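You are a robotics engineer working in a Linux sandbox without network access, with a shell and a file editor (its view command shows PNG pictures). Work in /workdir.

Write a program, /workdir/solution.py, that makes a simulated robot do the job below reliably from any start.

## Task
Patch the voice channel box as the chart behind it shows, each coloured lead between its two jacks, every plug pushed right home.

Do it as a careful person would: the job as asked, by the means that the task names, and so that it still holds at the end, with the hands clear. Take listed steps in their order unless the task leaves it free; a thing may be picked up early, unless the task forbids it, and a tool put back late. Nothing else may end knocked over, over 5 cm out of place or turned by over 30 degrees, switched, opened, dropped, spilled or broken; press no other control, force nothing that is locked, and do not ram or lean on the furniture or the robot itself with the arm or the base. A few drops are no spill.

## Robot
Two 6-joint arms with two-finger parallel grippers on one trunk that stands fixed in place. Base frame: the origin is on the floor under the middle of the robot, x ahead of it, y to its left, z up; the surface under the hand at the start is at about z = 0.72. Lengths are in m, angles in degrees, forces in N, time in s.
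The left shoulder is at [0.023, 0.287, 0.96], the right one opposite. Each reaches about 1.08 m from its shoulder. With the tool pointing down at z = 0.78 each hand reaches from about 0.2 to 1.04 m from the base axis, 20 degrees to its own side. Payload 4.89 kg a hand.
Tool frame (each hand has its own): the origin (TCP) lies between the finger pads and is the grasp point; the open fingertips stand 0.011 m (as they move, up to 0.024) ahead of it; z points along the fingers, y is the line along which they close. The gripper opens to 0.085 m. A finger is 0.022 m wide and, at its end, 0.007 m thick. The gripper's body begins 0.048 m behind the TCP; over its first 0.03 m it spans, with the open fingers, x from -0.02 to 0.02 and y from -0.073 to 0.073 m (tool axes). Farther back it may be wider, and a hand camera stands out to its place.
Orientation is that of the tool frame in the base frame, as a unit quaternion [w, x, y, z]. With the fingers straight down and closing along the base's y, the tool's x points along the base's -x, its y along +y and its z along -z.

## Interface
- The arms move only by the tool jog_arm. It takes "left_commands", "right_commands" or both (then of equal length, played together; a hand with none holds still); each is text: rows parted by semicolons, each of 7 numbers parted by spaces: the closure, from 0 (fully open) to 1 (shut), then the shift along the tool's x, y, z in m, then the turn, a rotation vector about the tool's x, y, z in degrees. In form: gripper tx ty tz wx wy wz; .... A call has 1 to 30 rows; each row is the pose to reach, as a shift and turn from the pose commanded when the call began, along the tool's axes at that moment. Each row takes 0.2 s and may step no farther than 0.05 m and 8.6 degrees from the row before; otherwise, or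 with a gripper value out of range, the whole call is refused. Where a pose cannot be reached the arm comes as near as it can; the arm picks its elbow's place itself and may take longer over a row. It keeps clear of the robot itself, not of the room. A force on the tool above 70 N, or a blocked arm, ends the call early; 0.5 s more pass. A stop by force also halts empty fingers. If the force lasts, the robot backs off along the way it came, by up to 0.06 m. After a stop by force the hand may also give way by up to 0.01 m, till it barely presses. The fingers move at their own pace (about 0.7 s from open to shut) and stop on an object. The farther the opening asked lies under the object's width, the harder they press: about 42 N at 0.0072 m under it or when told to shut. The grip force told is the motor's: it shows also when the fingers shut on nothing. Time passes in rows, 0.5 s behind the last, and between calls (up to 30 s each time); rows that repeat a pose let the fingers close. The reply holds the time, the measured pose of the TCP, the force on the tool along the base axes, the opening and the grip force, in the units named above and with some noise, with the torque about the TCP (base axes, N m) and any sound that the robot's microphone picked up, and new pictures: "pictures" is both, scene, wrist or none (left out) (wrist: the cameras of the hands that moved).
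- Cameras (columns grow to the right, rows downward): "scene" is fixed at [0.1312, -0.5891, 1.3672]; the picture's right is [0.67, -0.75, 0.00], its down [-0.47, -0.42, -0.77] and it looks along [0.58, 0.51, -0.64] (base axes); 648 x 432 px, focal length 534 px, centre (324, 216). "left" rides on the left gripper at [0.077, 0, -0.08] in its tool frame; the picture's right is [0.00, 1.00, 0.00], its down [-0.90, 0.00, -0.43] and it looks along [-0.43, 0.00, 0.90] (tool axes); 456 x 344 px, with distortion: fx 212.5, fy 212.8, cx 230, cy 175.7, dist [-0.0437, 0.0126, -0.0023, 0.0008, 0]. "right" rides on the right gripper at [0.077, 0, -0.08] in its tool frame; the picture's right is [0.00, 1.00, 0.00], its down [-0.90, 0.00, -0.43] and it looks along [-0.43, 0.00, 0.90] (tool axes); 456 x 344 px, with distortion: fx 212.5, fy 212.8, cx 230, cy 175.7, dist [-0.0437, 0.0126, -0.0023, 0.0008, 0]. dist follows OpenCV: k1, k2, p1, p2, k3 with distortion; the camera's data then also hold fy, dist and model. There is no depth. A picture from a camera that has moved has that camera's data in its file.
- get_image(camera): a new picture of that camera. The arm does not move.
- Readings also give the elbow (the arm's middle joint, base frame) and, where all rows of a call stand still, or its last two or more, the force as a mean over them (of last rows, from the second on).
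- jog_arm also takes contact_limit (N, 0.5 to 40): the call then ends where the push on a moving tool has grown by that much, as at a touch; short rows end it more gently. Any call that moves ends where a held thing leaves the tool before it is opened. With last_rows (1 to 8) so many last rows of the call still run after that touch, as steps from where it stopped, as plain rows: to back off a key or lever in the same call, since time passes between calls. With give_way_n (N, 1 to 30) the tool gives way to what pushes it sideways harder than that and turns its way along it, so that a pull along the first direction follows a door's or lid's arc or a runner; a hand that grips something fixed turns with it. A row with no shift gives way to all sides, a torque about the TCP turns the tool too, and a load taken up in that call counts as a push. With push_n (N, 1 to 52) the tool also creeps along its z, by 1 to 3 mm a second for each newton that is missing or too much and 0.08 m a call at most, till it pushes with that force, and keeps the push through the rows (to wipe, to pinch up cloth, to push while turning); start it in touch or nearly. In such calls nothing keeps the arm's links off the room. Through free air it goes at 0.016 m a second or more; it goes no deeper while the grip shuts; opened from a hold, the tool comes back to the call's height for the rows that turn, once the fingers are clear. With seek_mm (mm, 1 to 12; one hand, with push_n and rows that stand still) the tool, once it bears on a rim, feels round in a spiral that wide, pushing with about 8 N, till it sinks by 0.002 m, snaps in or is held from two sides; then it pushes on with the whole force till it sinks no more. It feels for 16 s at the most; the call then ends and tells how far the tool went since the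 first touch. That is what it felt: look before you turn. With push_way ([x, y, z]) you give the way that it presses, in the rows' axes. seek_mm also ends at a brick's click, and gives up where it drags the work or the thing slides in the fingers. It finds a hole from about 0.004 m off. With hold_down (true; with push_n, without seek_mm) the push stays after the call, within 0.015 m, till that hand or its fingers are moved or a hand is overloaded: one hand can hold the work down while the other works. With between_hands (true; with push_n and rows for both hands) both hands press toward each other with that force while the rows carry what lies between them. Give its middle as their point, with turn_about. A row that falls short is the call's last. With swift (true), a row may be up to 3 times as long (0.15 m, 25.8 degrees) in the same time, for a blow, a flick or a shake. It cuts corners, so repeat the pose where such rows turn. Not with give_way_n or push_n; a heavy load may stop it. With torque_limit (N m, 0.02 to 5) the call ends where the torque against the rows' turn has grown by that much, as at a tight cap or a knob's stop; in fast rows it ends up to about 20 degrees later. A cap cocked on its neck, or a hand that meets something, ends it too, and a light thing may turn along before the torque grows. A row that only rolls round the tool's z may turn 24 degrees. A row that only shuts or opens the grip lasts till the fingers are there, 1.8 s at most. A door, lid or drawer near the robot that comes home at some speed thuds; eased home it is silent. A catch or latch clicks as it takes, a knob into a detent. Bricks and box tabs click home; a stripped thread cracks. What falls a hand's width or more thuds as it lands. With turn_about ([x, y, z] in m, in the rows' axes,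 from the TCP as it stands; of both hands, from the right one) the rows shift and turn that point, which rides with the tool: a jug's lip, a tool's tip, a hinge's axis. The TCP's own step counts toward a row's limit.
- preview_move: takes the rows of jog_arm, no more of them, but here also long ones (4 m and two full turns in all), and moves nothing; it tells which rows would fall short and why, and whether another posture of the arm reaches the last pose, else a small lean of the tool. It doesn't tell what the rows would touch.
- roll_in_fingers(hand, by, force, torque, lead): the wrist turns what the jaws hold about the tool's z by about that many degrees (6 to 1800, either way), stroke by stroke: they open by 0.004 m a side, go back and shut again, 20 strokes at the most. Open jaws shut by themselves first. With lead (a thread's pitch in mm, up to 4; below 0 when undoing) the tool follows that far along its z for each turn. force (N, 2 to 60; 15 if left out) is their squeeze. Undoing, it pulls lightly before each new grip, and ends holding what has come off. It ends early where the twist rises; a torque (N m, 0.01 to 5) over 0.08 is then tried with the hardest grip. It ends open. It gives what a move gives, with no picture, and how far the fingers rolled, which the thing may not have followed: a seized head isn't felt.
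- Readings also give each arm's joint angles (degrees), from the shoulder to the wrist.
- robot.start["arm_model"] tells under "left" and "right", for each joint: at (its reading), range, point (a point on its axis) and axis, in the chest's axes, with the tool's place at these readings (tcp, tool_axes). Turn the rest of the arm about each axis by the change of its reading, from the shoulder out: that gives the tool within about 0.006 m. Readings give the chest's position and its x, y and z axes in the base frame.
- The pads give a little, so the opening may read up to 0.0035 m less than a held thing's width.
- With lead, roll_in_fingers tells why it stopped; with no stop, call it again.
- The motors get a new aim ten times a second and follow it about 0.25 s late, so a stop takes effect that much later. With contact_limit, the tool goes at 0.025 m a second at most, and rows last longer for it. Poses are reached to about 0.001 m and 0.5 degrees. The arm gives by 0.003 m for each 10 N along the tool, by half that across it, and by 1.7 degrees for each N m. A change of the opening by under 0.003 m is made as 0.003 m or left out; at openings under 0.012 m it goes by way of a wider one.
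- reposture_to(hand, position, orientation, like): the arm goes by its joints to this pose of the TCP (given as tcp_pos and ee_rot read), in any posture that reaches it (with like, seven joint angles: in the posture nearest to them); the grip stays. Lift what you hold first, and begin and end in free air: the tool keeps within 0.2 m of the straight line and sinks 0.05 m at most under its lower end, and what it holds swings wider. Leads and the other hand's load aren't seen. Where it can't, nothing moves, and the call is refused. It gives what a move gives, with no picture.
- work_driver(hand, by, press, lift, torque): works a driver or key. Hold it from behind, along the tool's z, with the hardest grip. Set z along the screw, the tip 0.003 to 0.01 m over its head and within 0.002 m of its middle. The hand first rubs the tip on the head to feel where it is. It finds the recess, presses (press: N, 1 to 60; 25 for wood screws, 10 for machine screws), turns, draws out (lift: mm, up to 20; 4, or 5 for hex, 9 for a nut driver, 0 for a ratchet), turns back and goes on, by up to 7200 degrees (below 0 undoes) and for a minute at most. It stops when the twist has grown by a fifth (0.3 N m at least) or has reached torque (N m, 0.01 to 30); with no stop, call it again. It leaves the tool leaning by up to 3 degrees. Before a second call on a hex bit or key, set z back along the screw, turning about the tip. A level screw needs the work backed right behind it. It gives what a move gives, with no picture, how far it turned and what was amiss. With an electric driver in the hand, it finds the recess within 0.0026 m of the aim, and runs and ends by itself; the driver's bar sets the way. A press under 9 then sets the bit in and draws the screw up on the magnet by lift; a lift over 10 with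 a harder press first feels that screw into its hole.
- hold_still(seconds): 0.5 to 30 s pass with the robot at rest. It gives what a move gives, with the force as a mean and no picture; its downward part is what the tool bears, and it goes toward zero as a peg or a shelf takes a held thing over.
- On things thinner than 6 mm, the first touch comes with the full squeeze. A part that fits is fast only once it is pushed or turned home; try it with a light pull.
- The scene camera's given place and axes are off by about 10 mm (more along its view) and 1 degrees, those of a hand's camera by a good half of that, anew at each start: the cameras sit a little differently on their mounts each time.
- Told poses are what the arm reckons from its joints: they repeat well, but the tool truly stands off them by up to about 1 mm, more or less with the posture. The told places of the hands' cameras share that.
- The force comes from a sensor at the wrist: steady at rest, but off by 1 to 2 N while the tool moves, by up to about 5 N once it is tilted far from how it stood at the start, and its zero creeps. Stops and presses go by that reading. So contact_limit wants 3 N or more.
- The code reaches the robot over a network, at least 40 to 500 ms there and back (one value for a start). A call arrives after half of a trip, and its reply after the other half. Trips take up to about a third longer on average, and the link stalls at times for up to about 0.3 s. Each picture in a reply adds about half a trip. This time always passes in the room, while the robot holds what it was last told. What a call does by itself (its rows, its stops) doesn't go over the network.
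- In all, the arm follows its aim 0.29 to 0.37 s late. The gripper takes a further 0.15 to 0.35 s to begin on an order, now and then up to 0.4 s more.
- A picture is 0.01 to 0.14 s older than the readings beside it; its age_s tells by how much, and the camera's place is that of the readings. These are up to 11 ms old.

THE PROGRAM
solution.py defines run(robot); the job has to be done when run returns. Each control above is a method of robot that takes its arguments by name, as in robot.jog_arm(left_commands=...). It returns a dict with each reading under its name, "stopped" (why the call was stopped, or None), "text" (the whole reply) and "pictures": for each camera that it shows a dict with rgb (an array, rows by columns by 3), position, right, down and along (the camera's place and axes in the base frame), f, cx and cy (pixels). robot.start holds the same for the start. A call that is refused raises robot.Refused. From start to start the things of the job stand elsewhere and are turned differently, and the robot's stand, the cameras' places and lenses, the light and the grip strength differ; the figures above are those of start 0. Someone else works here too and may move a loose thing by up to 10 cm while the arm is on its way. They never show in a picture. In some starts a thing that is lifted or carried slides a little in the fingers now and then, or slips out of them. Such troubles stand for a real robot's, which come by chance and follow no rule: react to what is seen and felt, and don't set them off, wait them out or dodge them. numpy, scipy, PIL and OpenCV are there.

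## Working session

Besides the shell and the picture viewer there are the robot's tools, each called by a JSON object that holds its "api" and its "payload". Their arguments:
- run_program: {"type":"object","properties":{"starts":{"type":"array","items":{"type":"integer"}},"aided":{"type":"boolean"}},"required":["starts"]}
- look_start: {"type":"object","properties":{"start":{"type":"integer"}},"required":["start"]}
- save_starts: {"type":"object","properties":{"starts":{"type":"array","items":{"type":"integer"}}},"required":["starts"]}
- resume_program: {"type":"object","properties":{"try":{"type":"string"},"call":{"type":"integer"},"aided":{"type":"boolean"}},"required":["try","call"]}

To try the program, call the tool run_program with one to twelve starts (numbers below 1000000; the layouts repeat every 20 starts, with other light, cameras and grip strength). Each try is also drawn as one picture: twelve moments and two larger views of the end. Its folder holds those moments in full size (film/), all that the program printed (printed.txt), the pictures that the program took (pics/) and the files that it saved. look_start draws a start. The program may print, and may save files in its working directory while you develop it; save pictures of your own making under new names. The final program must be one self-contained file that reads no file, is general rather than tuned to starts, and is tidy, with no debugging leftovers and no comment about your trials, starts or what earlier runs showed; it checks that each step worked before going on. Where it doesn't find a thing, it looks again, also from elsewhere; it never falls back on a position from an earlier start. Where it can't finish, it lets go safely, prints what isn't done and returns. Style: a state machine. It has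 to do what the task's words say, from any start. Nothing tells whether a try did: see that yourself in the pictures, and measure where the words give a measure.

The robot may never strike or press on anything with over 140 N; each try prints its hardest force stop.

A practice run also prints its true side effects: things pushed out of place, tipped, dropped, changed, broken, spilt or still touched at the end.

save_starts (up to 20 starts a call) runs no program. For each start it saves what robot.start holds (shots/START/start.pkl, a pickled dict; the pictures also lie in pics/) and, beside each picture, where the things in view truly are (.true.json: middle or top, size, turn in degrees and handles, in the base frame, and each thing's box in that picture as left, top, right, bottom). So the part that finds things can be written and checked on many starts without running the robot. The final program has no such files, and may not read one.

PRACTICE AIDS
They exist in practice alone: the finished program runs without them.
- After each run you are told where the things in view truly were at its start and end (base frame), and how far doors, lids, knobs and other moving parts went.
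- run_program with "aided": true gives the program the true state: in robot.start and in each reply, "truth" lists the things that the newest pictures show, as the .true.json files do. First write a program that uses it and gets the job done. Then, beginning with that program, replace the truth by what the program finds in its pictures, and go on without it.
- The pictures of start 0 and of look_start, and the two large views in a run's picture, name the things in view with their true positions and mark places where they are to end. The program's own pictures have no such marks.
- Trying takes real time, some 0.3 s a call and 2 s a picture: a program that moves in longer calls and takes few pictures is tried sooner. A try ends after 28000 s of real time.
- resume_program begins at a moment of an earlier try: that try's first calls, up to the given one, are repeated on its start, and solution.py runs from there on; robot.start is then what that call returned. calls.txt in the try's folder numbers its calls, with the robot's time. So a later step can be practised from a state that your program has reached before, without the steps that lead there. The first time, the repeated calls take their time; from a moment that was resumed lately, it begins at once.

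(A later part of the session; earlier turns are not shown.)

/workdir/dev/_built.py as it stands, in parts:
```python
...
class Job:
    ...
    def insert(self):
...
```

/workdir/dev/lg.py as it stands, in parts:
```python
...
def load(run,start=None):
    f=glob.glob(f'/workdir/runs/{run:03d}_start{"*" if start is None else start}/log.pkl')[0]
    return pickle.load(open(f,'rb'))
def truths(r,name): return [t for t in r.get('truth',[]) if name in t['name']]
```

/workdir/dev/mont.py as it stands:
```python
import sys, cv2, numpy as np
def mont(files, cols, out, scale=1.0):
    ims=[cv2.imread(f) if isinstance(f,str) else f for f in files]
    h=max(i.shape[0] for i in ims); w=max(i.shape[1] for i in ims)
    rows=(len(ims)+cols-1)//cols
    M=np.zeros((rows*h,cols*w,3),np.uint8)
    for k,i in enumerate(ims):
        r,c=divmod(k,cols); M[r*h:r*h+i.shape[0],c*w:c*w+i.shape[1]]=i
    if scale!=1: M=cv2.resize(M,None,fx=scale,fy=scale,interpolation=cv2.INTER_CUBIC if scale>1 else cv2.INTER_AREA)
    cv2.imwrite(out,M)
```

```bash
cd /workdir/dev && cat src/80_job.py devtail.py build.sh resume.py
```

```text
# ---------------------------------------------------------------- the job

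class Job:
    """The state machine: each state is a method that does one step and returns the next state."""

    def __init__(self, robot):
        self.arms = {hand: Arm(robot, hand) for hand in HANDS}
        self.room = Room()
        self.wiring = {}
        self.last_seen = {}
        self.tries = Counter()
        self.colour = self.jack = self.grasp = self.arm = self.held = None

    # ------------------------------------------------------------ helpers

    def other(self, arm):
        return self.arms[HANDS[arm.hand == HANDS[0]]]

    def arm_near(self, place):
        return self.arms["left" if place[1] > 0 else "right"]

    def tethered(self):
        return self.colour in self.room.seated.values()

    def travel(self, arm, goal):
        return all(arm.move(pose) for pose in route(self.room, arm, goal, self.other(arm)))

    def park(self, arm):
        goal = Pose(PARKING_PLACE * [1.0, SIDE[arm.hand], 1.0], 0.0, 0.0)
        return arm.pose.steps_to(goal, 0.01, 3.0) < 1 or self.travel(arm, goal)

    def look(self, arm, target, distance, yaw, tilt):
        """A picture of target from about this distance, or from farther where the hand needs more room."""
        self.park(self.other(arm))
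        arm.closure = 0.0
        poses = [camera_pose(target, distance + farther, yaw, tilt + steeper)
                 for farther in (0.0, 0.03, 0.06, 0.10, 0.14) for steeper in (0, 10, 20)]
        gaps = [min(self.room.clearance(arm.hand, pose, FULL_OPENING, True), 0.015) for pose in poses]
        if max(gaps) > 0:
            self.travel(arm, poses[int(np.argmax(gaps))])
        return arm.view()

    def look_twice(self, arm, target, distance, yaw=0.0):
        yaw -= 15 * SIDE[arm.hand]
        target = target + heading(yaw) * 0.1 * distance
        return [self.look(arm, target, distance, yaw, tilt) for tilt in (5, 33)]

    def loose_plugs(self, views, middle, half, least):
        plugs = find_plugs(views, self.colour, middle, half, least)
        seated = [self.room.box.jack(jack) + UP * SHOULDER for jack in self.room.seated]
        return [plug for plug in plugs if self.room.to_box(plug.point(np.array([0.0, SHOULDER]))).min() > 0.003
                and self.room.to_chart(plug.middle) > 0.008 and plug.middle[2] > TABLE_Z
                and (plug.middle[2] < TABLE_Z + 0.015 or plug.score > least + 0.08)
                and all(np.linalg.norm(plug.middle - place) > 0.02 for place in seated)]

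    def search(self):
        """The loose plugs of the lead in work, sought first where they were last seen."""
        middle = self.room.box.middle
        places = [np.array([middle[0] + x, middle[1] + y, TABLE_Z])
                  for x, y in ((-0.05, 0.24), (-0.05, -0.24), (-0.18, 0.0), (0.05, 0.0))]
        if self.colour in self.last_seen:
            places.insert(0, self.last_seen[self.colour])
        yaw = (0, 35, -35)[self.tries["search", self.colour] % 3]
        for place in places:
            views = self.look_twice(self.arm_near(place), place, 0.38, yaw)
            self.room.map_table(views, self.colour)
            for rough in self.loose_plugs(views, place, (0.24, 0.28), 0.6)[:3]:
                views = self.look_twice(self.arm_near(rough.middle), rough.middle, 0.23, yaw)
                plugs = self.loose_plugs(views, rough.middle, (0.09, 0.09), 0.8)
                if plugs:
                    self.last_seen[self.colour] = plugs[0].middle
                    return plugs
        return []

    # ------------------------------------------------------------ states

    def find_box(self):
        for hand, (y, tilt) in itertools.product(HANDS[::-1], ((0.0, 25), (0.12, 35), (-0.12, 15))):
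            arm = self.arms[hand]
            self.room.box = find_box(self.look(arm, np.array([0.72, y, TABLE_Z]), 0.44, 0.0, tilt))
            if self.room.box is not None:
                return self.calibrate
        return self.finish

    def read_chart(self):
        box = self.room.box
        for hand, (yaw, tilt) in itertools.product(HANDS, ((0, 65), (20, 70), (-20, 60))):
            view = self.look(self.arms[hand], box.middle + [0.22, 0.0, 0.13], 0.42, yaw, tilt)
            chart = find_chart(view, box)
            self.room.chart = chart or self.room.chart
            wiring = chart and read_wiring(view, chart)
            if wiring:
                self.wiring = {colour: wiring[colour] for colour in patching_order(wiring)}
                return self.survey
        return self.finish

    def calibrate(self):
        for hand in HANDS[::-1]:
            arm, box = self.arms[hand], self.room.box
            views, panels, result = [], [], None
            for yaw, tilt in ((0, 8), (35, 25), (0, 50), (-35, 25), (20, 40), (-20, 40), (0, 20)):
                view = self.look(arm, box.middle, 0.23, box.yaw + yaw, tilt)
                panel = find_box(view)
                if panel is not None:
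                    views.append(view)
                    panels.append(panel)
                result = calibrate(views, panels) if len(views) >= 4 else None
                if result is not None:
                    break
            if result is None:
                return self.retry("calibrate", 3, self.find_box)
            arm.mount, self.room.box = result
        return self.read_chart

    def survey(self):
        found = []
        for arm in self.arms.values():
            place = self.room.box.middle + [-0.06, 0.26 * SIDE[arm.hand], -PANEL_HEIGHT]
            views = self.look_twice(arm, place, 0.42)
            self.room.map_table(views)
            for self.colour in COLOURS:
                found += self.loose_plugs(views, place, (0.24, 0.28), 0.75)
        self.last_seen = {plug.colour: plug.middle for plug in sorted(found, key=lambda plug: plug.score)}
        return self.choose

    def retry(self, what, most, state):
        self.tries[what] += 1
        return state if self.tries[what] <= most else self.finish

    def choose(self):
        for colour, jacks in self.wiring.items():
            for jack in jacks:
                if jack not in self.room.seated and self.tries[colour] < MOST_TRIES:
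                    self.colour, self.jack = colour, jack
                    self.tries[colour] += 1
                    return self.locate
        return self.finish

    def locate(self):
        plugs = self.search()
        self.grasp = best_grasp(self.room, plugs, HANDS)
        if self.grasp is None:
            self.tries["search", self.colour] += 1
            return self.choose
        self.arm = self.arms[self.grasp.hand]
        return self.take

    def take(self):
        arm, grasp = self.arm, self.grasp
        self.park(self.other(arm))
        arm.closure = 0.0
        if not self.travel(arm, grasp.lookout().shifted(UP * 0.06)) or not arm.feel(grasp.lookout(), 6):
            return self.withdraw
        plug = fit_plug([arm.view()], grasp.plug, False)
        if plug.score < 0.7 or np.linalg.norm(plug.middle - grasp.plug.middle) > 0.005:
            return self.withdraw
        pose = grasp_pose(plug, grasp.pose.yaw + wrapped(bearing(plug.way) - bearing(grasp.plug.way)), grasp.pose.pitch)
        arm.grip(GRASP_OPENING)
        if not arm.feel(pose.shifted(UP * 0.02), 6):
            return self.withdraw
        arm.feel(pose.shifted(-UP * 0.003), 4, 0.002)
        short = arm.pose.place[2] - pose.place[2]
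        if short > 0.003:
            return self.withdraw
        arm.move(pose.shifted(UP * max(short + 0.0012, 0.0)))
        arm.grip(0.0)
        self.held = arm.pose.to_tool(plug)
        self.held.middle[1] = 0.0
        if not arm.holds_plug():
            arm.grip(GRASP_OPENING)
            return self.withdraw
        arm.view()
        if not arm.feel(arm.pose.shifted(UP * 0.06), 8) or not arm.holds_plug():
            return self.let_go
        return self.carry if grasp.direct else self.stage

    def withdraw(self):
        self.arm.move(self.arm.pose.backed(0.03).shifted(UP * 0.06))
        return self.choose

    def let_go(self):
        self.last_seen[self.colour] = self.arm.pose.place * [1, 1, 0] + UP * TABLE_Z
        self.arm.grip(GRASP_OPENING)
        return self.withdraw

    def lay_other_end(self, goal, landing):
        """Lifts the lead clear of the table and lowers it till its other plug touches down at landing."""
        arm = self.arm
        here = arm.pose.place
        hang = Pose(np.r_[here[:2], HANG_HEIGHT], goal.yaw, goal.pitch)
        over = Pose(np.r_[landing[:2] - heading(goal.yaw)[:2] * 0.05, HANG_HEIGHT], goal.yaw, goal.pitch)
        if not (arm.feel(arm.pose.raised_to(0.95), 8) and arm.move(hang, 0.015) and arm.move(over, 0.012)):
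            return False
        arm.stand(10)
        return arm.move(over.shifted(UP * (TABLE_Z + 0.26 - HANG_HEIGHT)), 0.015)

    def stage(self):
        arm, held = self.arm, self.held
        rest = resting_place(self.room, self.colour, self.wiring[self.colour][0])
        yaw = own_yaw(arm.hand, bearing(-rest.way * np.sign(held.way[0])))
        pitch = -np.degrees(np.arctan(held.way[2] / held.way[0]))
        goal = pose_with(held.middle, rest.middle, yaw, pitch)
        if not self.tethered():
            aside = np.sign(np.cross(rest.way, arm.pose.place - rest.middle)[2]) * np.cross(UP, rest.way)
            if not self.lay_other_end(goal, rest.point(-0.04) + aside * 0.14):
                return self.let_go
        if not (arm.move(goal.shifted(UP * 0.07), 0.015) and arm.holds_plug()):
            return self.let_go
        arm.feel(goal.shifted(-UP * 0.002), 4)
        return self.let_go

    def carry(self):
        arm, box = self.arm, self.room.box
        seat = seated_pose(self.room, arm.hand, self.held, self.jack)
        show = seat.shifted(UP * 0.05 - heading(seat.yaw) * (0.13 - ROW_V[self.jack[0]]))
        if not self.tethered():
            rest = resting_place(self.room, self.colour, self.wiring[self.colour][0], seat.yaw)
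            self.last_seen[self.colour] = rest.middle
            if not self.lay_other_end(seat, rest.point(0.02)):
                return self.let_go
        over = seat.shifted(UP * LIFT_OVER_JACK)
        if not (arm.move(show, 0.015) and arm.holds_plug()):
            return self.let_go
        arm.view()
        if not (arm.feel(over.shifted(-heading(seat.yaw) * 0.08), 10) and arm.feel(over, 10) and arm.holds_plug()):
            return self.let_go
        self.seat = seat
        arm.view()
        return self.enter

    def enter(self):
        arm, seat = self.arm, self.seat
        search = MouthSearch()
        for _ in range(14):
            ahead, aside = search.best()
            above = seat.shifted(UP * (PIN + 0.004) + heading(seat.yaw) * ahead + heading(seat.yaw + 90) * aside)
            arm.move(above)
            arm.feel(above.shifted(-UP * 0.013), 9, 0.001)
            if not arm.holds_plug():
                return self.let_go
            sunk = seat.place[2] + PIN - arm.pose.place[2]
            if sunk > 0.0065:
                break
            search.missed(ahead, aside, sunk)
            arm.move(above)
        else:
            arm.view()
            return self.finish
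        lean = np.degrees((arm.pose.place - seat.place) @ heading(seat.yaw) / TIP)
        self.held.way = tool_axes(0.0, seat.pitch + lean).T @ -UP
        tip = arm.pose.to_room(self.held).point(TIP)
        arm.move(pose_with(self.held.point(TIP), tip, seat.yaw, seat.pitch + lean), turn=2.0)
        return self.push

    def push(self):
        arm = self.arm
        arm.feel(Pose(arm.told_place - UP * 0.04, self.seat.yaw, arm.pose.pitch), 27, 0.002)
        if "snap" not in arm.heard:
            arm.view()
            return self.finish
        self.room.seated[self.jack] = self.colour
        return self.release

    def release(self):
        arm = self.arm
        arm.grip(RELEASE_OPENING)
        arm.feel(arm.pose.backed(0.04), 8)
        arm.feel(arm.pose.shifted(UP * 0.03 - heading(arm.pose.yaw) * 0.06), 8)
        arm.view()
        arm.feel(arm.pose.shifted(UP * 0.06 - heading(arm.pose.yaw) * 0.02), 8)
        return self.choose

    def finish(self):
        for arm in self.arms.values():
            self.park(arm)
        return None

    def run(self):
        state = self.find_box
        while state is not None:
            state = state()


def run(robot):
    Job(robot).run()


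# ======== development wrapper
import pickle, time, traceback, os
np.set_printoptions(precision=4, suppress=True, linewidth=200)
DEV = dict(scene=False, stop_after=None)
class Rec:
    def __init__(s, robot):
        s.r = robot; s.start = robot.start; s.Refused = robot.Refused; s.log = []; s.clock = 0; s.n = 0; s.tag = ''; s.notes = open('notes.txt', 'w'); s.job = None
    def say(s, *a):
        print(f'[{s.n} {s.clock:.0f}s]', *a, file=s.notes, flush=True)
    def jog_arm(s, **k):
        rep = s.r.jog_arm(**k); s.n += 1; s.clock = rep['clock']
        h = 'left' if 'left_commands' in k else 'right'
        s.log.append((s.n, s.tag, h, {a: b for a, b in rep.items() if a != 'text'}))
        if (rep['stopped'] or rep.get('heard')) and not (s.tag in ('take', 'stage', 'enter') and k.get('contact_limit') in (4, 9) and 'as much' in (rep['stopped'] or '') and not rep.get('heard')):
            s.say('  !', s.tag, h, rep[h + '_tcp_pos'], 'F', rep[h + '_force'], 'open', rep[h + '_opening'], 'lim', k.get('contact_limit'), rep.get('heard', ''), (rep['stopped'] or '').replace('the force on the tool changed by as much as was asked', 'contact').split('; the commanded')[0])
        return rep
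    def get_image(s, **k):
        rep = s.r.get_image(**k); s.n += 1
        j = s.job
        s.log.append((s.n, s.tag, k['camera'], {**{a: b for a, b in rep.items() if a != 'text'}, 'ctx': dict(
            colour=j.colour, jack=j.jack, holder=j.arm and j.arm.hand, held=j.held and (j.held.middle.copy(), j.held.way.copy()), seated=dict(j.room.seated),
            box=j.room.box and (j.room.box.middle, j.room.box.yaw), chart=j.room.chart and (j.room.chart.middle, j.room.chart.yaw),
            arms={h: (a.pose.place, a.pose.yaw, a.pose.pitch, a.mount, a.opening) for h, a in j.arms.items()})}))
        return rep
    def __getattr__(s, name):
        return getattr(s.r, name)
def _wrap(name, rec, fmt):
    f = globals()[name]
    def g(*a, **k):
        r = f(*a, **k); rec.say('   ', name, fmt(r, *a)); return r
    globals()[name] = g
def _pl(p): return f'({p.middle[0]:.3f},{p.middle[1]:.3f},{p.middle[2]:.3f} b{bearing(p.way):.0f} e{np.degrees(np.arcsin(p.way[2])):.0f} s{p.score:.2f})'
def _true(rec, job):
    r = [e[3] for e in rec.log if 'clock' in e[3]][-1] if rec.log else {}
    T = [t for t in r.get('truth', []) if t['name'] == f'{job.colour} jumper plug']
    if not T or job.jack is None or job.arm is None: return ''
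    j = job.room.box.jack(job.jack); t = min(T, key=lambda t: np.linalg.norm(t['centre'] - j)); d = (t['centre'] - j) * 1e3
    return f"true {d @ heading(job.arm.pose.yaw):.1f} {d @ heading(job.arm.pose.yaw + 90):.1f} {d[2]:.1f} tilt {t['tilt']} pitch {job.arm.pose.pitch:.0f}"
def run(robot):
    rec = Rec(robot); job = Job(rec); rec.job = job
    _wrap('best_grasp', rec, lambda g, room, plugs, *a: ' '.join(map(_pl, plugs)) + ' -> ' + (g and f'{g.hand} {_pl(g.plug)} pitch {g.pose.pitch:.0f} yaw {g.pose.yaw:.0f} direct {g.direct} merit {g.merit:.2f}' or 'None'))
    _wrap('resting_place', rec, lambda p, *a: _pl(p))
    _wrap('find_plugs', rec, lambda r, v, c, *a: c + ' ' + ' '.join(map(_pl, r)))
    _m = MouthSearch.missed
    def missed(self, *a):
        rec.say('    missed', np.round(np.array(a) * 1e3, 1), _true(rec, job)); _m(self, *a)
    MouthSearch.missed = missed
    globals().get('dev_setup', lambda *a: None)(rec, job)
    counts = Counter()
    try:
        state = globals().get('dev_first', lambda j: j.find_box)(job)
        while state is not None:
            rec.tag = state.__name__; counts[rec.tag] += 1
            if rec.tag != 'choose': rec.say(rec.tag, job.colour, job.jack, _true(rec, job) if rec.tag in ('enter', 'push', 'release', 'finish') else '')
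            state = state()
            if DEV['stop_after'] and counts[DEV['stop_after'][0]] >= DEV['stop_after'][1]: break
    except Exception:
        traceback.print_exc(file=rec.notes); print(traceback.format_exc()[-600:])
    finally:
        rec.notes.close()
        print('seated', len(job.room.seated), 't', round(rec.clock), {k: v for k, v in counts.items() if k in ('take', 'stage', 'let_go', 'enter', 'unplug', 'push')})
        for e in rec.log:
            for p in e[3].get('pictures', {}).values(): p.pop('rgb', None) if DEV.get('light') else None
        pickle.dump((robot.start, rec.log), open('log.pkl', 'wb'))
#!/bin/bash
# build.sh [extra file]: development build; build.sh final: the clean program
cd /workdir/dev
if [ "$1" = final ]; then cat src/[0-9]*.py > ../solution.py; else cat src/[0-9]*.py devtail.py $1 > ../solution.py; fi
python3 -c "import ast;ast.parse(open('/workdir/solution.py').read())" && wc -l ../solution.py
import glob
def restore(job, run):
    """Takes the job's state from the newest picture before the resumed moment."""
    start = job.arms['left'].robot.start
    for f in glob.glob(f'/workdir/runs/{run:03d}_*/log.pkl'):
        st, log = pickle.load(open(f, 'rb'))
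        hit = [k for k, e in enumerate(log) if abs(e[3].get('clock', -9) - start['clock']) < 0.8 and all(np.allclose(e[3][h + '_tcp_pos'], start[h + '_tcp_pos'], atol=0.002) for h in HANDS)]
        if hit: break
    else: raise RuntimeError('no match')
    c = [e[3]['ctx'] for e in log[:hit[-1] + 2] if 'ctx' in e[3]][-1]
    job.colour, job.jack = c['colour'], c['jack']
    job.room.seated = dict(c['seated']); job.room.box = Panel(*c['box']); job.room.chart = Panel(*c['chart'], CHART_SLOPE, CHART_SCALE)
    job.wiring = {'blue':[('OUT',3),('IN',5)],'white':[('OUT',4),('IN',3)],'yellow':[('OUT',2),('IN',4)],'red':[('OUT',0),('IN',2)]}
    for h, a in job.arms.items():
        a.mount = c['arms'][h][3]; a.closure = 1.0 if a.opening < 0.017 else float(np.clip(1 - a.opening / 0.085, 0, 1))
    job.arm = job.arms[c['holder']]; job.held = c['held'] and Plug(job.colour, *c['held'])
def report(job, tag):
    arm = job.arm; r = [e[3] for e in arm.robot.log if 'clock' in e[3]][-1]; h = arm.hand
    j = job.room.box.jack(job.jack); est = arm.pose.to_room(job.held); f = heading(arm.pose.yaw); side = heading(arm.pose.yaw + 90)
    T = [t for t in r.get('truth', []) if t['name'] == job.colour + ' jumper plug']
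    t = min(T, key=lambda t: np.linalg.norm(t['centre'] - j)) if T else None
    F = np.array(r.get(h + '_mean force', r[h + '_force'])); M = np.array(r[h + '_torque']); tip = est.point(TIP) - j
    print(f"{tag:8s} t{r['clock']:.0f} tip {tip@f*1e3:5.1f} {tip@side*1e3:5.1f} {tip[2]*1e3:5.1f} pitch {arm.pose.pitch:.1f} F {F@f:5.1f} {F@side:5.1f} {F[2]:5.1f} M {M@side:5.2f} op {arm.opening*1e3:.1f}",
          t and f"true c {(t['centre']-j)@f*1e3:.1f} {(t['centre']-j)[2]*1e3:.1f} tilt {t['tilt']}", arm.heard, (arm.stopped or '')[:20], [v for k, v in r.items() if 'went' in k], file=arm.robot.notes)
```

```bash
cd /workdir && ls runs | tail -8; tail -45 runs/014_start1/notes.txt | cut -c1-220; echo; cat dev/sh.py dev/lg.py dev/lib.py
```

```text
010_start0
011_start18
012_start0
013_start18
014_start0
014_start1
014_start18
014_start5
[0 0s] find_box None None 
[3 7s] calibrate None None 
[20 45s] read_chart None None 
[22 49s] survey None None 
[26 56s]     find_plugs red (0.587,0.182,0.726 b155 e0 s0.92) (0.602,0.215,0.726 b155 e0 s0.92)
[26 56s]     find_plugs yellow (0.901,0.154,0.777 b-74 e-16 s0.87)
[26 56s]     find_plugs white (0.780,0.284,0.726 b148 e0 s0.93) (0.800,0.314,0.726 b146 e0 s0.93)
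[26 56s]     find_plugs blue (0.878,0.154,0.739 b-76 e-17 s0.90) (0.668,-0.005,0.765 b176 e17 s0.77)
[31 68s]     find_plugs red 
[31 68s]     find_plugs yellow (0.565,-0.216,0.726 b165 e0 s0.91) (0.575,-0.182,0.726 b165 e0 s0.91)
[31 68s]     find_plugs white 
[31 68s]     find_plugs blue (0.541,-0.072,0.726 b-170 e0 s0.95) (0.547,-0.107,0.726 b-170 e0 s0.93) (0.669,-0.003,0.763 b-163 e5 s0.82) (0.671,-0.026,0.761 b-163 e14 s0.79)
[31 68s] locate blue ('OUT', 3) 
[35 76s]     find_plugs blue (0.548,-0.106,0.726 b-170 e0 s0.94) (0.541,-0.071,0.726 b-170 e0 s0.94) (0.672,-0.028,0.762 b-173 e7 s0.82) (0.669,-0.003,0.762 b-168 e4 s0.80) (0.729,0.006,0.762 b-159 e46 s0.66)
[39 82s]     find_plugs blue (0.541,-0.071,0.726 b-170 e0 s0.95) (0.548,-0.106,0.726 b-170 e0 s0.95)
[39 82s]     best_grasp (0.541,-0.071,0.726 b-170 e0 s0.95) (0.548,-0.106,0.726 b-170 e0 s0.95) -> right (0.548,-0.106,0.726 b-170 e0 s0.95) pitch -45 yaw 10 direct True merit 1.76
[39 82s] take blue ('OUT', 3) 
[49 106s] carry blue ('OUT', 3) 
[49 106s]     resting_place (0.537,0.119,0.726 b146 e0 s0.00)
[60 143s] enter blue ('OUT', 3) true -4.7 0.3 43.7 tilt 22 pitch 45
[62 148s]     missed [0.5 0.  3.2] true -4.7 0.3 33.7 tilt 23 pitch 46
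[65 154s]     missed [2.  0.  3.6] true -2.7 0.0 33.7 tilt 24 pitch 46
[68 160s]     missed [ 0.5 -0.5  3.9] true -4.9 -0.7 32.7 tilt 24 pitch 46
[71 166s]     missed [0.5 1.  3.8] true -4.6 1.3 32.7 tilt 25 pitch 46
[74 172s]     missed [6.5 0.  4.1] true 1.2 -0.5 32.7 tilt 25 pitch 46
[77 178s]     missed [10.   0.   4.2] true 4.3 0.0 32.7 tilt 25 pitch 46
[80 184s]     missed [-4.   0.   4.1] true -9.8 -0.0 32.7 tilt 26 pitch 46
[83 191s]     missed [13.5  0.   4.6] true 8.4 0.4 32.7 tilt 26 pitch 46
[86 197s]     missed [-7.5  0.   4.6] true -12.8 0.4 32.7 tilt 26 pitch 46
[89 203s]     missed [ 0.5 -4.   4.5] true -5.3 -3.7 32.7 tilt 26 pitch 46
[92 209s]     missed [1.  4.  4.8] true -5.2 4.4 32.7 tilt 26 pitch 46
[95 216s]     missed [4.5 4.  4.9] true -2.2 4.0 32.7 tilt 26 pitch 46
[98 222s]     missed [ 4.5 -4.   4.7] true -1.4 -4.2 32.7 tilt 27 pitch 46
[101 228s]     missed [-2.5  4.   5.2] true -9.2 4.0 32.7 tilt 27 pitch 46
[103 229s] finish blue ('OUT', 3) true -9.2 4.0 40.7 tilt 28 pitch 45

# sh.py run start tags cols scale [first last] : pictures taken in those states
from lg import *
import sys
run,start=int(sys.argv[1]),int(sys.argv[2]); tags=sys.argv[3].split(','); cols=int(sys.argv[4]); sc=float(sys.argv[5])
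lo,hi=(int(sys.argv[6]),int(sys.argv[7])) if len(sys.argv)>6 else (0,10**6)
st,log=load(run,start); ims=[]
for n,tag,h,r in log:
    if (tag in tags or tags==['all']) and lo<=n<=hi and h in r.get('pictures',{}) and 'rgb' in r['pictures'][h]:
        i=np.asarray(r['pictures'][h]['rgb'])[...,::-1]
        i=np.ascontiguousarray(i[::-1,::-1]) if h!='scene' else cv2.resize(i,(456,304),interpolation=cv2.INTER_AREA)
        cv2.putText(i,f'{n} {tag} {h}',(3,14),0,0.5,(0,255,255),1); ims.append(i)
mont(ims,cols,'z.png',sc); print(len(ims))
from lib import *
def load(run,start=None):
    f=glob.glob(f'/workdir/runs/{run:03d}_start{"*" if start is None else start}/log.pkl')[0]
    return pickle.load(open(f,'rb'))
def truths(r,name): return [t for t in r.get('truth',[]) if name in t['name']]
import glob,pickle,re,json,time,os
_src=''.join(open(f).read() for f in sorted(glob.glob('/workdir/dev/src/[0-9]*.py')))
open('/workdir/dev/_built.py','w').write(_src)
from _built import *
from mont import mont
def loadall(run):
    out={}
    for f in glob.glob(f'/workdir/runs/{run:03d}_*/log.pkl'):
        out[int(re.search(r'start(\d+)',f).group(1))]=pickle.load(open(f,'rb'))
    return dict(sorted(out.items()))
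np.set_printoptions(precision=4,suppress=True,linewidth=200)
```

```bash
cd /workdir && tail -28 runs/014_start0/notes.txt | cut -c1-220; echo; tail -22 runs/014_start5/notes.txt | cut -c1-220; ls runs/014_start5; 
```

```text
[120 288s] enter blue ('IN', 5) true 0.7 -0.2 42.9 tilt 0 pitch 56
[123 295s] push blue ('IN', 5) true -0.2 -0.4 25.9 tilt 1 pitch 56
[124 300s]   ! push right [0.5677, -0.2184, 0.7942] F [3.2, -2.1, 0.6] open 0.0133 lim 27 snap stopped in row 19 (right hand): contact
[124 300s] release blue ('IN', 5) true 0.7 -0.2 5.9 tilt 0 pitch 57
[129 312s] locate white ('OUT', 4) 
[134 322s]     find_plugs white (0.671,0.170,0.726 b180 e0 s0.94) (0.670,0.134,0.726 b180 e0 s0.93)
[138 329s]     find_plugs white (0.671,0.170,0.726 b180 e0 s0.92) (0.671,0.134,0.726 b179 e0 s0.90)
[138 329s]     best_grasp (0.671,0.170,0.726 b180 e0 s0.92) (0.671,0.134,0.726 b179 e0 s0.90) -> left (0.671,0.134,0.726 b179 e0 s0.90) pitch -35 yaw -1 direct True merit 1.67
[138 329s] take white ('OUT', 4) 
[148 353s] carry white ('OUT', 4) 
[148 353s]     resting_place (0.425,-0.280,0.726 b-158 e0 s0.00)
[160 396s] enter white ('OUT', 4) true -1.9 -0.1 44.9 tilt 5 pitch 55
[162 400s]     missed [0.5 0.  1.2] true -0.6 -0.7 34.9 tilt 5 pitch 55
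[166 409s] push white ('OUT', 4) true 0.4 -0.3 26.9 tilt 0 pitch 59
[167 414s]   ! push left [0.6184, -0.1846, 0.7908] F [-1.7, -6.3, -0.4] open 0.0133 lim 27 snap stopped in row 21 (left hand): contact
[167 414s] release white ('OUT', 4) true 0.4 -0.3 5.9 tilt 1 pitch 61
[172 426s] locate white ('IN', 3) 
[177 436s]     find_plugs white (0.449,-0.246,0.726 b-144 e0 s0.92)
[181 441s]     find_plugs white (0.449,-0.246,0.726 b-145 e0 s0.90)
[181 441s]     best_grasp (0.449,-0.246,0.726 b-145 e0 s0.90) -> right (0.449,-0.246,0.726 b-145 e0 s0.90) pitch -35 yaw 35 direct True merit 1.71
[181 441s] take white ('IN', 3) 
[191 466s] carry white ('IN', 3) 
[196 478s] enter white ('IN', 3) true -1.7 0.5 43.9 tilt 6 pitch 55
[198 482s]     missed [0.5 0.  1.9] true -1.5 -0.4 33.9 tilt 6 pitch 55
[201 488s]     missed [2.5 0.  1.1] true 1.4 0.3 34.9 tilt 6 pitch 55
[205 496s] push white ('IN', 3) true -1.5 -0.4 26.9 tilt 4 pitch 53
[206 498s]   ! push right [0.5878, -0.1386, 0.812] F [1.3, -0.9, -1.0] open 0.0145 lim 27  stopped in row 10 (right hand): contact
[207 498s] finish white ('IN', 3) true -0.5 -0.2 22.9 tilt 3 pitch 54

[101 272s] locate white ('OUT', 4) 
[106 284s]     find_plugs white (0.716,0.258,0.726 b-167 e0 s0.93) (0.708,0.293,0.726 b-168 e0 s0.92)
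[110 291s]     find_plugs white (0.716,0.258,0.726 b-168 e0 s0.95) (0.708,0.293,0.726 b-168 e0 s0.94)
[110 291s]     best_grasp (0.716,0.258,0.726 b-168 e0 s0.95) (0.708,0.293,0.726 b-168 e0 s0.94) -> left (0.716,0.258,0.726 b-168 e0 s0.95) pitch 0 yaw 12 direct False merit 0.78
[110 291s] take white ('OUT', 4) 
[120 318s] stage white ('OUT', 4) 
[120 318s]     resting_place (0.485,-0.067,0.726 b172 e0 s0.00)
[128 353s] let_go white ('OUT', 4) 
[129 355s] withdraw white ('OUT', 4) 
[130 357s] locate white ('OUT', 4) 
[135 370s]     find_plugs white (0.475,-0.070,0.726 b169 e0 s0.94)
[139 377s]     find_plugs white (0.474,-0.069,0.732 b168 e-4 s0.94)
[139 377s]     best_grasp (0.474,-0.069,0.732 b168 e-4 s0.94) -> right (0.474,-0.069,0.732 b168 e-4 s0.94) pitch -41 yaw -12 direct True merit 1.80
[139 377s] take white ('OUT', 4) 
[149 405s] carry white ('OUT', 4) 
[149 405s]     resting_place (0.500,-0.185,0.726 b-158 e0 s0.00)
[159 441s] enter white ('OUT', 4) true 2.8 -1.1 40.1 tilt 1 pitch 45
[161 445s]     missed [ 0.5  0.  -2.5] true 2.4 -0.2 36.1 tilt 1 pitch 45
[164 451s]     missed [ 5.   0.  -3.3] true 7.8 -0.1 36.1 tilt 1 pitch 45
[168 460s] push white ('OUT', 4) true 2.0 0.8 26.1 tilt 2 pitch 41
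[169 464s]   ! push right [0.6937, -0.089, 0.8024] F [-0.9, 0.8, 4.0] open 0.0133 lim 27  stopped in row 17 (right hand): contact
[170 464s] finish white ('OUT', 4) true 1.1 0.4 10.1 tilt 1 pitch 42
calls.txt
film
film.png
log.pkl
notes.txt
pics
printed.txt
solution.py
```

```bash
cd /workdir/dev && python3 sh.py 14 1 take,carry,enter 3 1.0 39 104 && cp z.png z1.png && python3 sh.py 14 0 take,carry,enter,push 3 1.0 181 210 && cp z.png z2.png && python3 sh.py 14 5 locate,take,carry,enter,push 3 1.0 136 172 && cp z.png z3.png
```

```text
5
5
7
```

View /workdir/dev/z1.png

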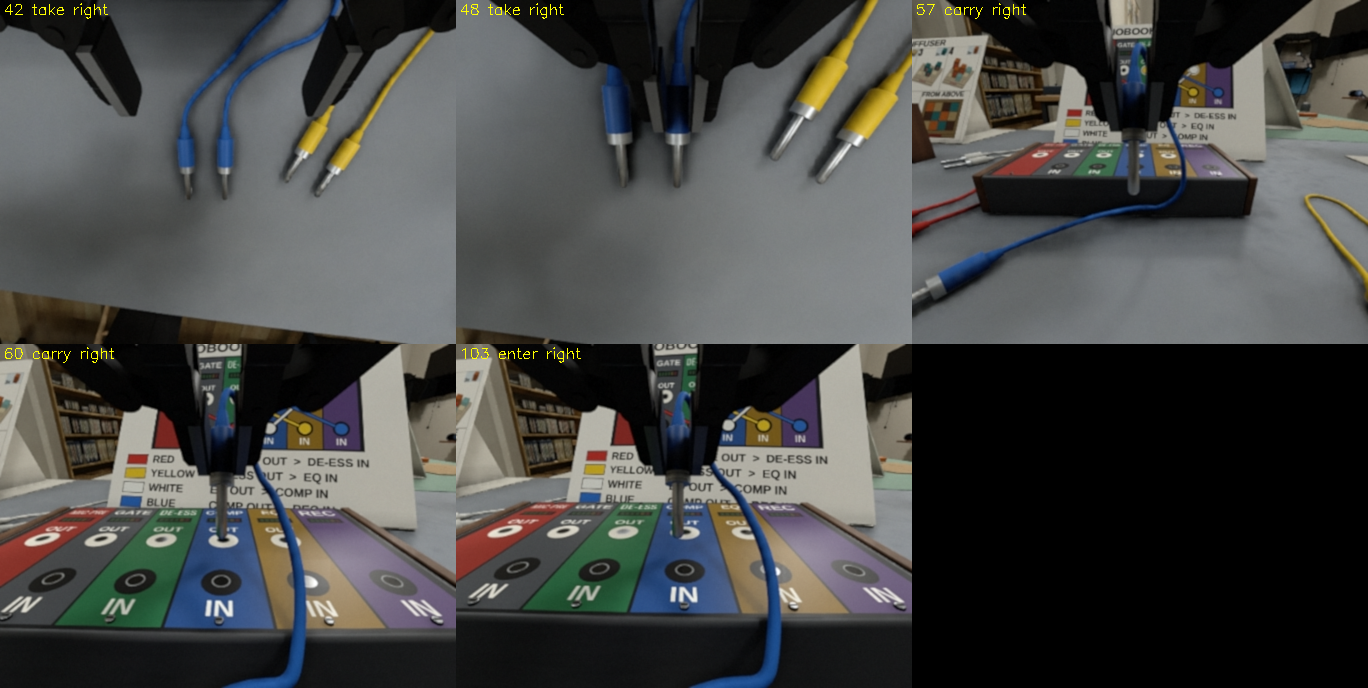

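```bash
cd /workdir/dev && cat > tilt.py <<'EOF'
# tilt.py run start lo hi colour : the held plug's true pose in the tool frame per call
from lg import *
import sys
run,start,lo,hi=map(int,sys.argv[1:5]); colour=sys.argv[5]
st,log=load(run,start)
for n,tag,h,r in log:
    if lo<=n<=hi and 'clock' in r:
        w,x,y,z=r[h+'_ee_rot']; R=Rotation.from_quat([x,y,z,w]).as_matrix(); p=np.array(r[h+'_tcp_pos'])
        T=truths(r,colour+' jumper plug')
        pitch=np.degrees(np.arctan2(-R[2,0],-R[2,2]))
        s=f"{n} {tag} t{r['clock']:.0f} p{p} pitch {pitch:.0f} op {r[h+'_opening']} F{r[h+'_force']}"
        if T:
            t=min(T,key=lambda t:np.linalg.norm(t['centre']-p)); s+=f" c{(np.array(t['centre'])-p)@R*1e3} tilt {t['tilt']}"
        print(s, r.get('heard',''), (r['stopped'] or '')[:30])
EOF
python3 tilt.py 14 1 44 63 blue; python3 - <<'EOF'
import sys; sys.path.insert(0,'/workdir/dev')
from lg import *
st,log=load(14,1)
print([t for t in log[58][3].get('truth',[]) if 'blue' in t['name']])
EOF
```

```text
44 take t96 p[ 0.5588 -0.1038  0.7664] pitch -45 op 0.0248 F[4.5, -3.6, 3.6] c[-9.2394 -0.5145 46.4694] tilt 90  
45 take t99 p[ 0.5584 -0.1035  0.7449] pitch -45 op 0.0248 F[3.8, -3.6, 3.9] c[ 5.7196 -0.8506 31.0223] tilt 90  stopped in row 14 (right hand)
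46 take t100 p[ 0.5584 -0.1037  0.7457] pitch -45 op 0.0248 F[3.8, -3.3, 3.5] c[ 5.1284 -0.6551 31.5628] tilt 90  
47 take t102 p[ 0.5584 -0.1037  0.7457] pitch -45 op 0.0133 F[4.2, -3.2, 3.7] c[ 4.9997  0.3285 31.4362] tilt 90  
49 take t106 p[ 0.5584 -0.104   0.8052] pitch -45 op 0.0133 F[3.8, -3.3, 2.9] c[ 4.6076  0.6228 31.7519] tilt 90  
50 carry t110 p[ 0.5585 -0.104   0.88  ] pitch -45 op 0.0133 F[5.5, -4.2, 0.6] c[ 4.8186  0.6412 31.68  ] tilt 90  
51 carry t114 p[ 0.5583 -0.104   0.9498] pitch -45 op 0.0133 F[4.0, -3.2, 2.5] c[ 6.9644  0.2516 26.4719] tilt 112  
52 carry t119 p[ 0.5583 -0.104   1.1401] pitch 45 op 0.0133 F[-2.1, 1.8, -4.7] c[ 7.3297  0.0027 26.81  ] tilt 22  
53 carry t124 p[0.4714 0.123  1.1395] pitch 45 op 0.0133 F[-2.1, 1.5, -5.0] c[ 7.6318  0.0055 27.0364] tilt 22  
54 carry t127 p[0.4715 0.1229 1.1396] pitch 45 op 0.0133 F[-2.4, 1.4, -4.8] c[ 7.8141  0.129  27.0323] tilt 22  
55 carry t130 p[0.4712 0.1227 0.9803] pitch 45 op 0.0133 F[-2.3, 1.5, -4.4] c[ 7.3722  0.2852 27.0516] tilt 22  
56 carry t135 p[ 0.5786 -0.031   0.8463] pitch 45 op 0.0133 F[-3.2, 1.5, -4.0] c[ 7.4324  0.1271 26.8103] tilt 23  
58 carry t138 p[ 0.6303 -0.0222  0.8335] pitch 45 op 0.0133 F[-3.0, 1.1, -4.0] c[ 6.8139  0.1909 26.4256] tilt 22  
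59 carry t143 p[ 0.7099 -0.0109  0.8337] pitch 45 op 0.0133 F[-3.2, 1.9, -4.5] c[ 7.4128 -0.1647 27.5233] tilt 22  
61 enter t144 p[ 0.71   -0.011   0.8299] pitch 45 op 0.0133 F[-3.0, 1.5, -4.0] c[ 6.9069 -0.0504 26.898 ] tilt 23  
62 enter t148 p[ 0.7106 -0.011   0.8226] pitch 46 op 0.0133 F[-1.2, 1.8, -3.0] c[ 7.3514 -0.0037 26.2007] tilt 23  stopped in row 15 (right hand)
63 enter t149 p[ 0.7106 -0.0109  0.8298] pitch 45 op 0.0133 F[-2.3, 1.2, -4.9] c[ 7.4556 -0.1071 26.3441] tilt 23  
[{'name': 'blue jumper lead', 'centre': [0.677, -0.009, 0.781], 'corners': [[0.758, -0.015, 0.848], [0.594, 0.077, 0.727], [0.595, 0.073, 0.727], [0.687, -0.043, 0.792]], 'top_z': 0.857}, {'name': 'blue jumper plug', 'centre': [0.588, 0.112, 0.727], 'size': [0.013, 0.013, 0.071], 'yaw': 11.0, 'tilt': 90, 'foot_top_z': [0.718, 0.736]}, {'name': 'blue jumper plug', 'centre': [0.724, -0.009, 0.809], 'size': [0.013, 0.013, 0.071], 'yaw': -82.0, 'tilt': 22, 'foot_top_z': [0.774, 0.845]}]
```

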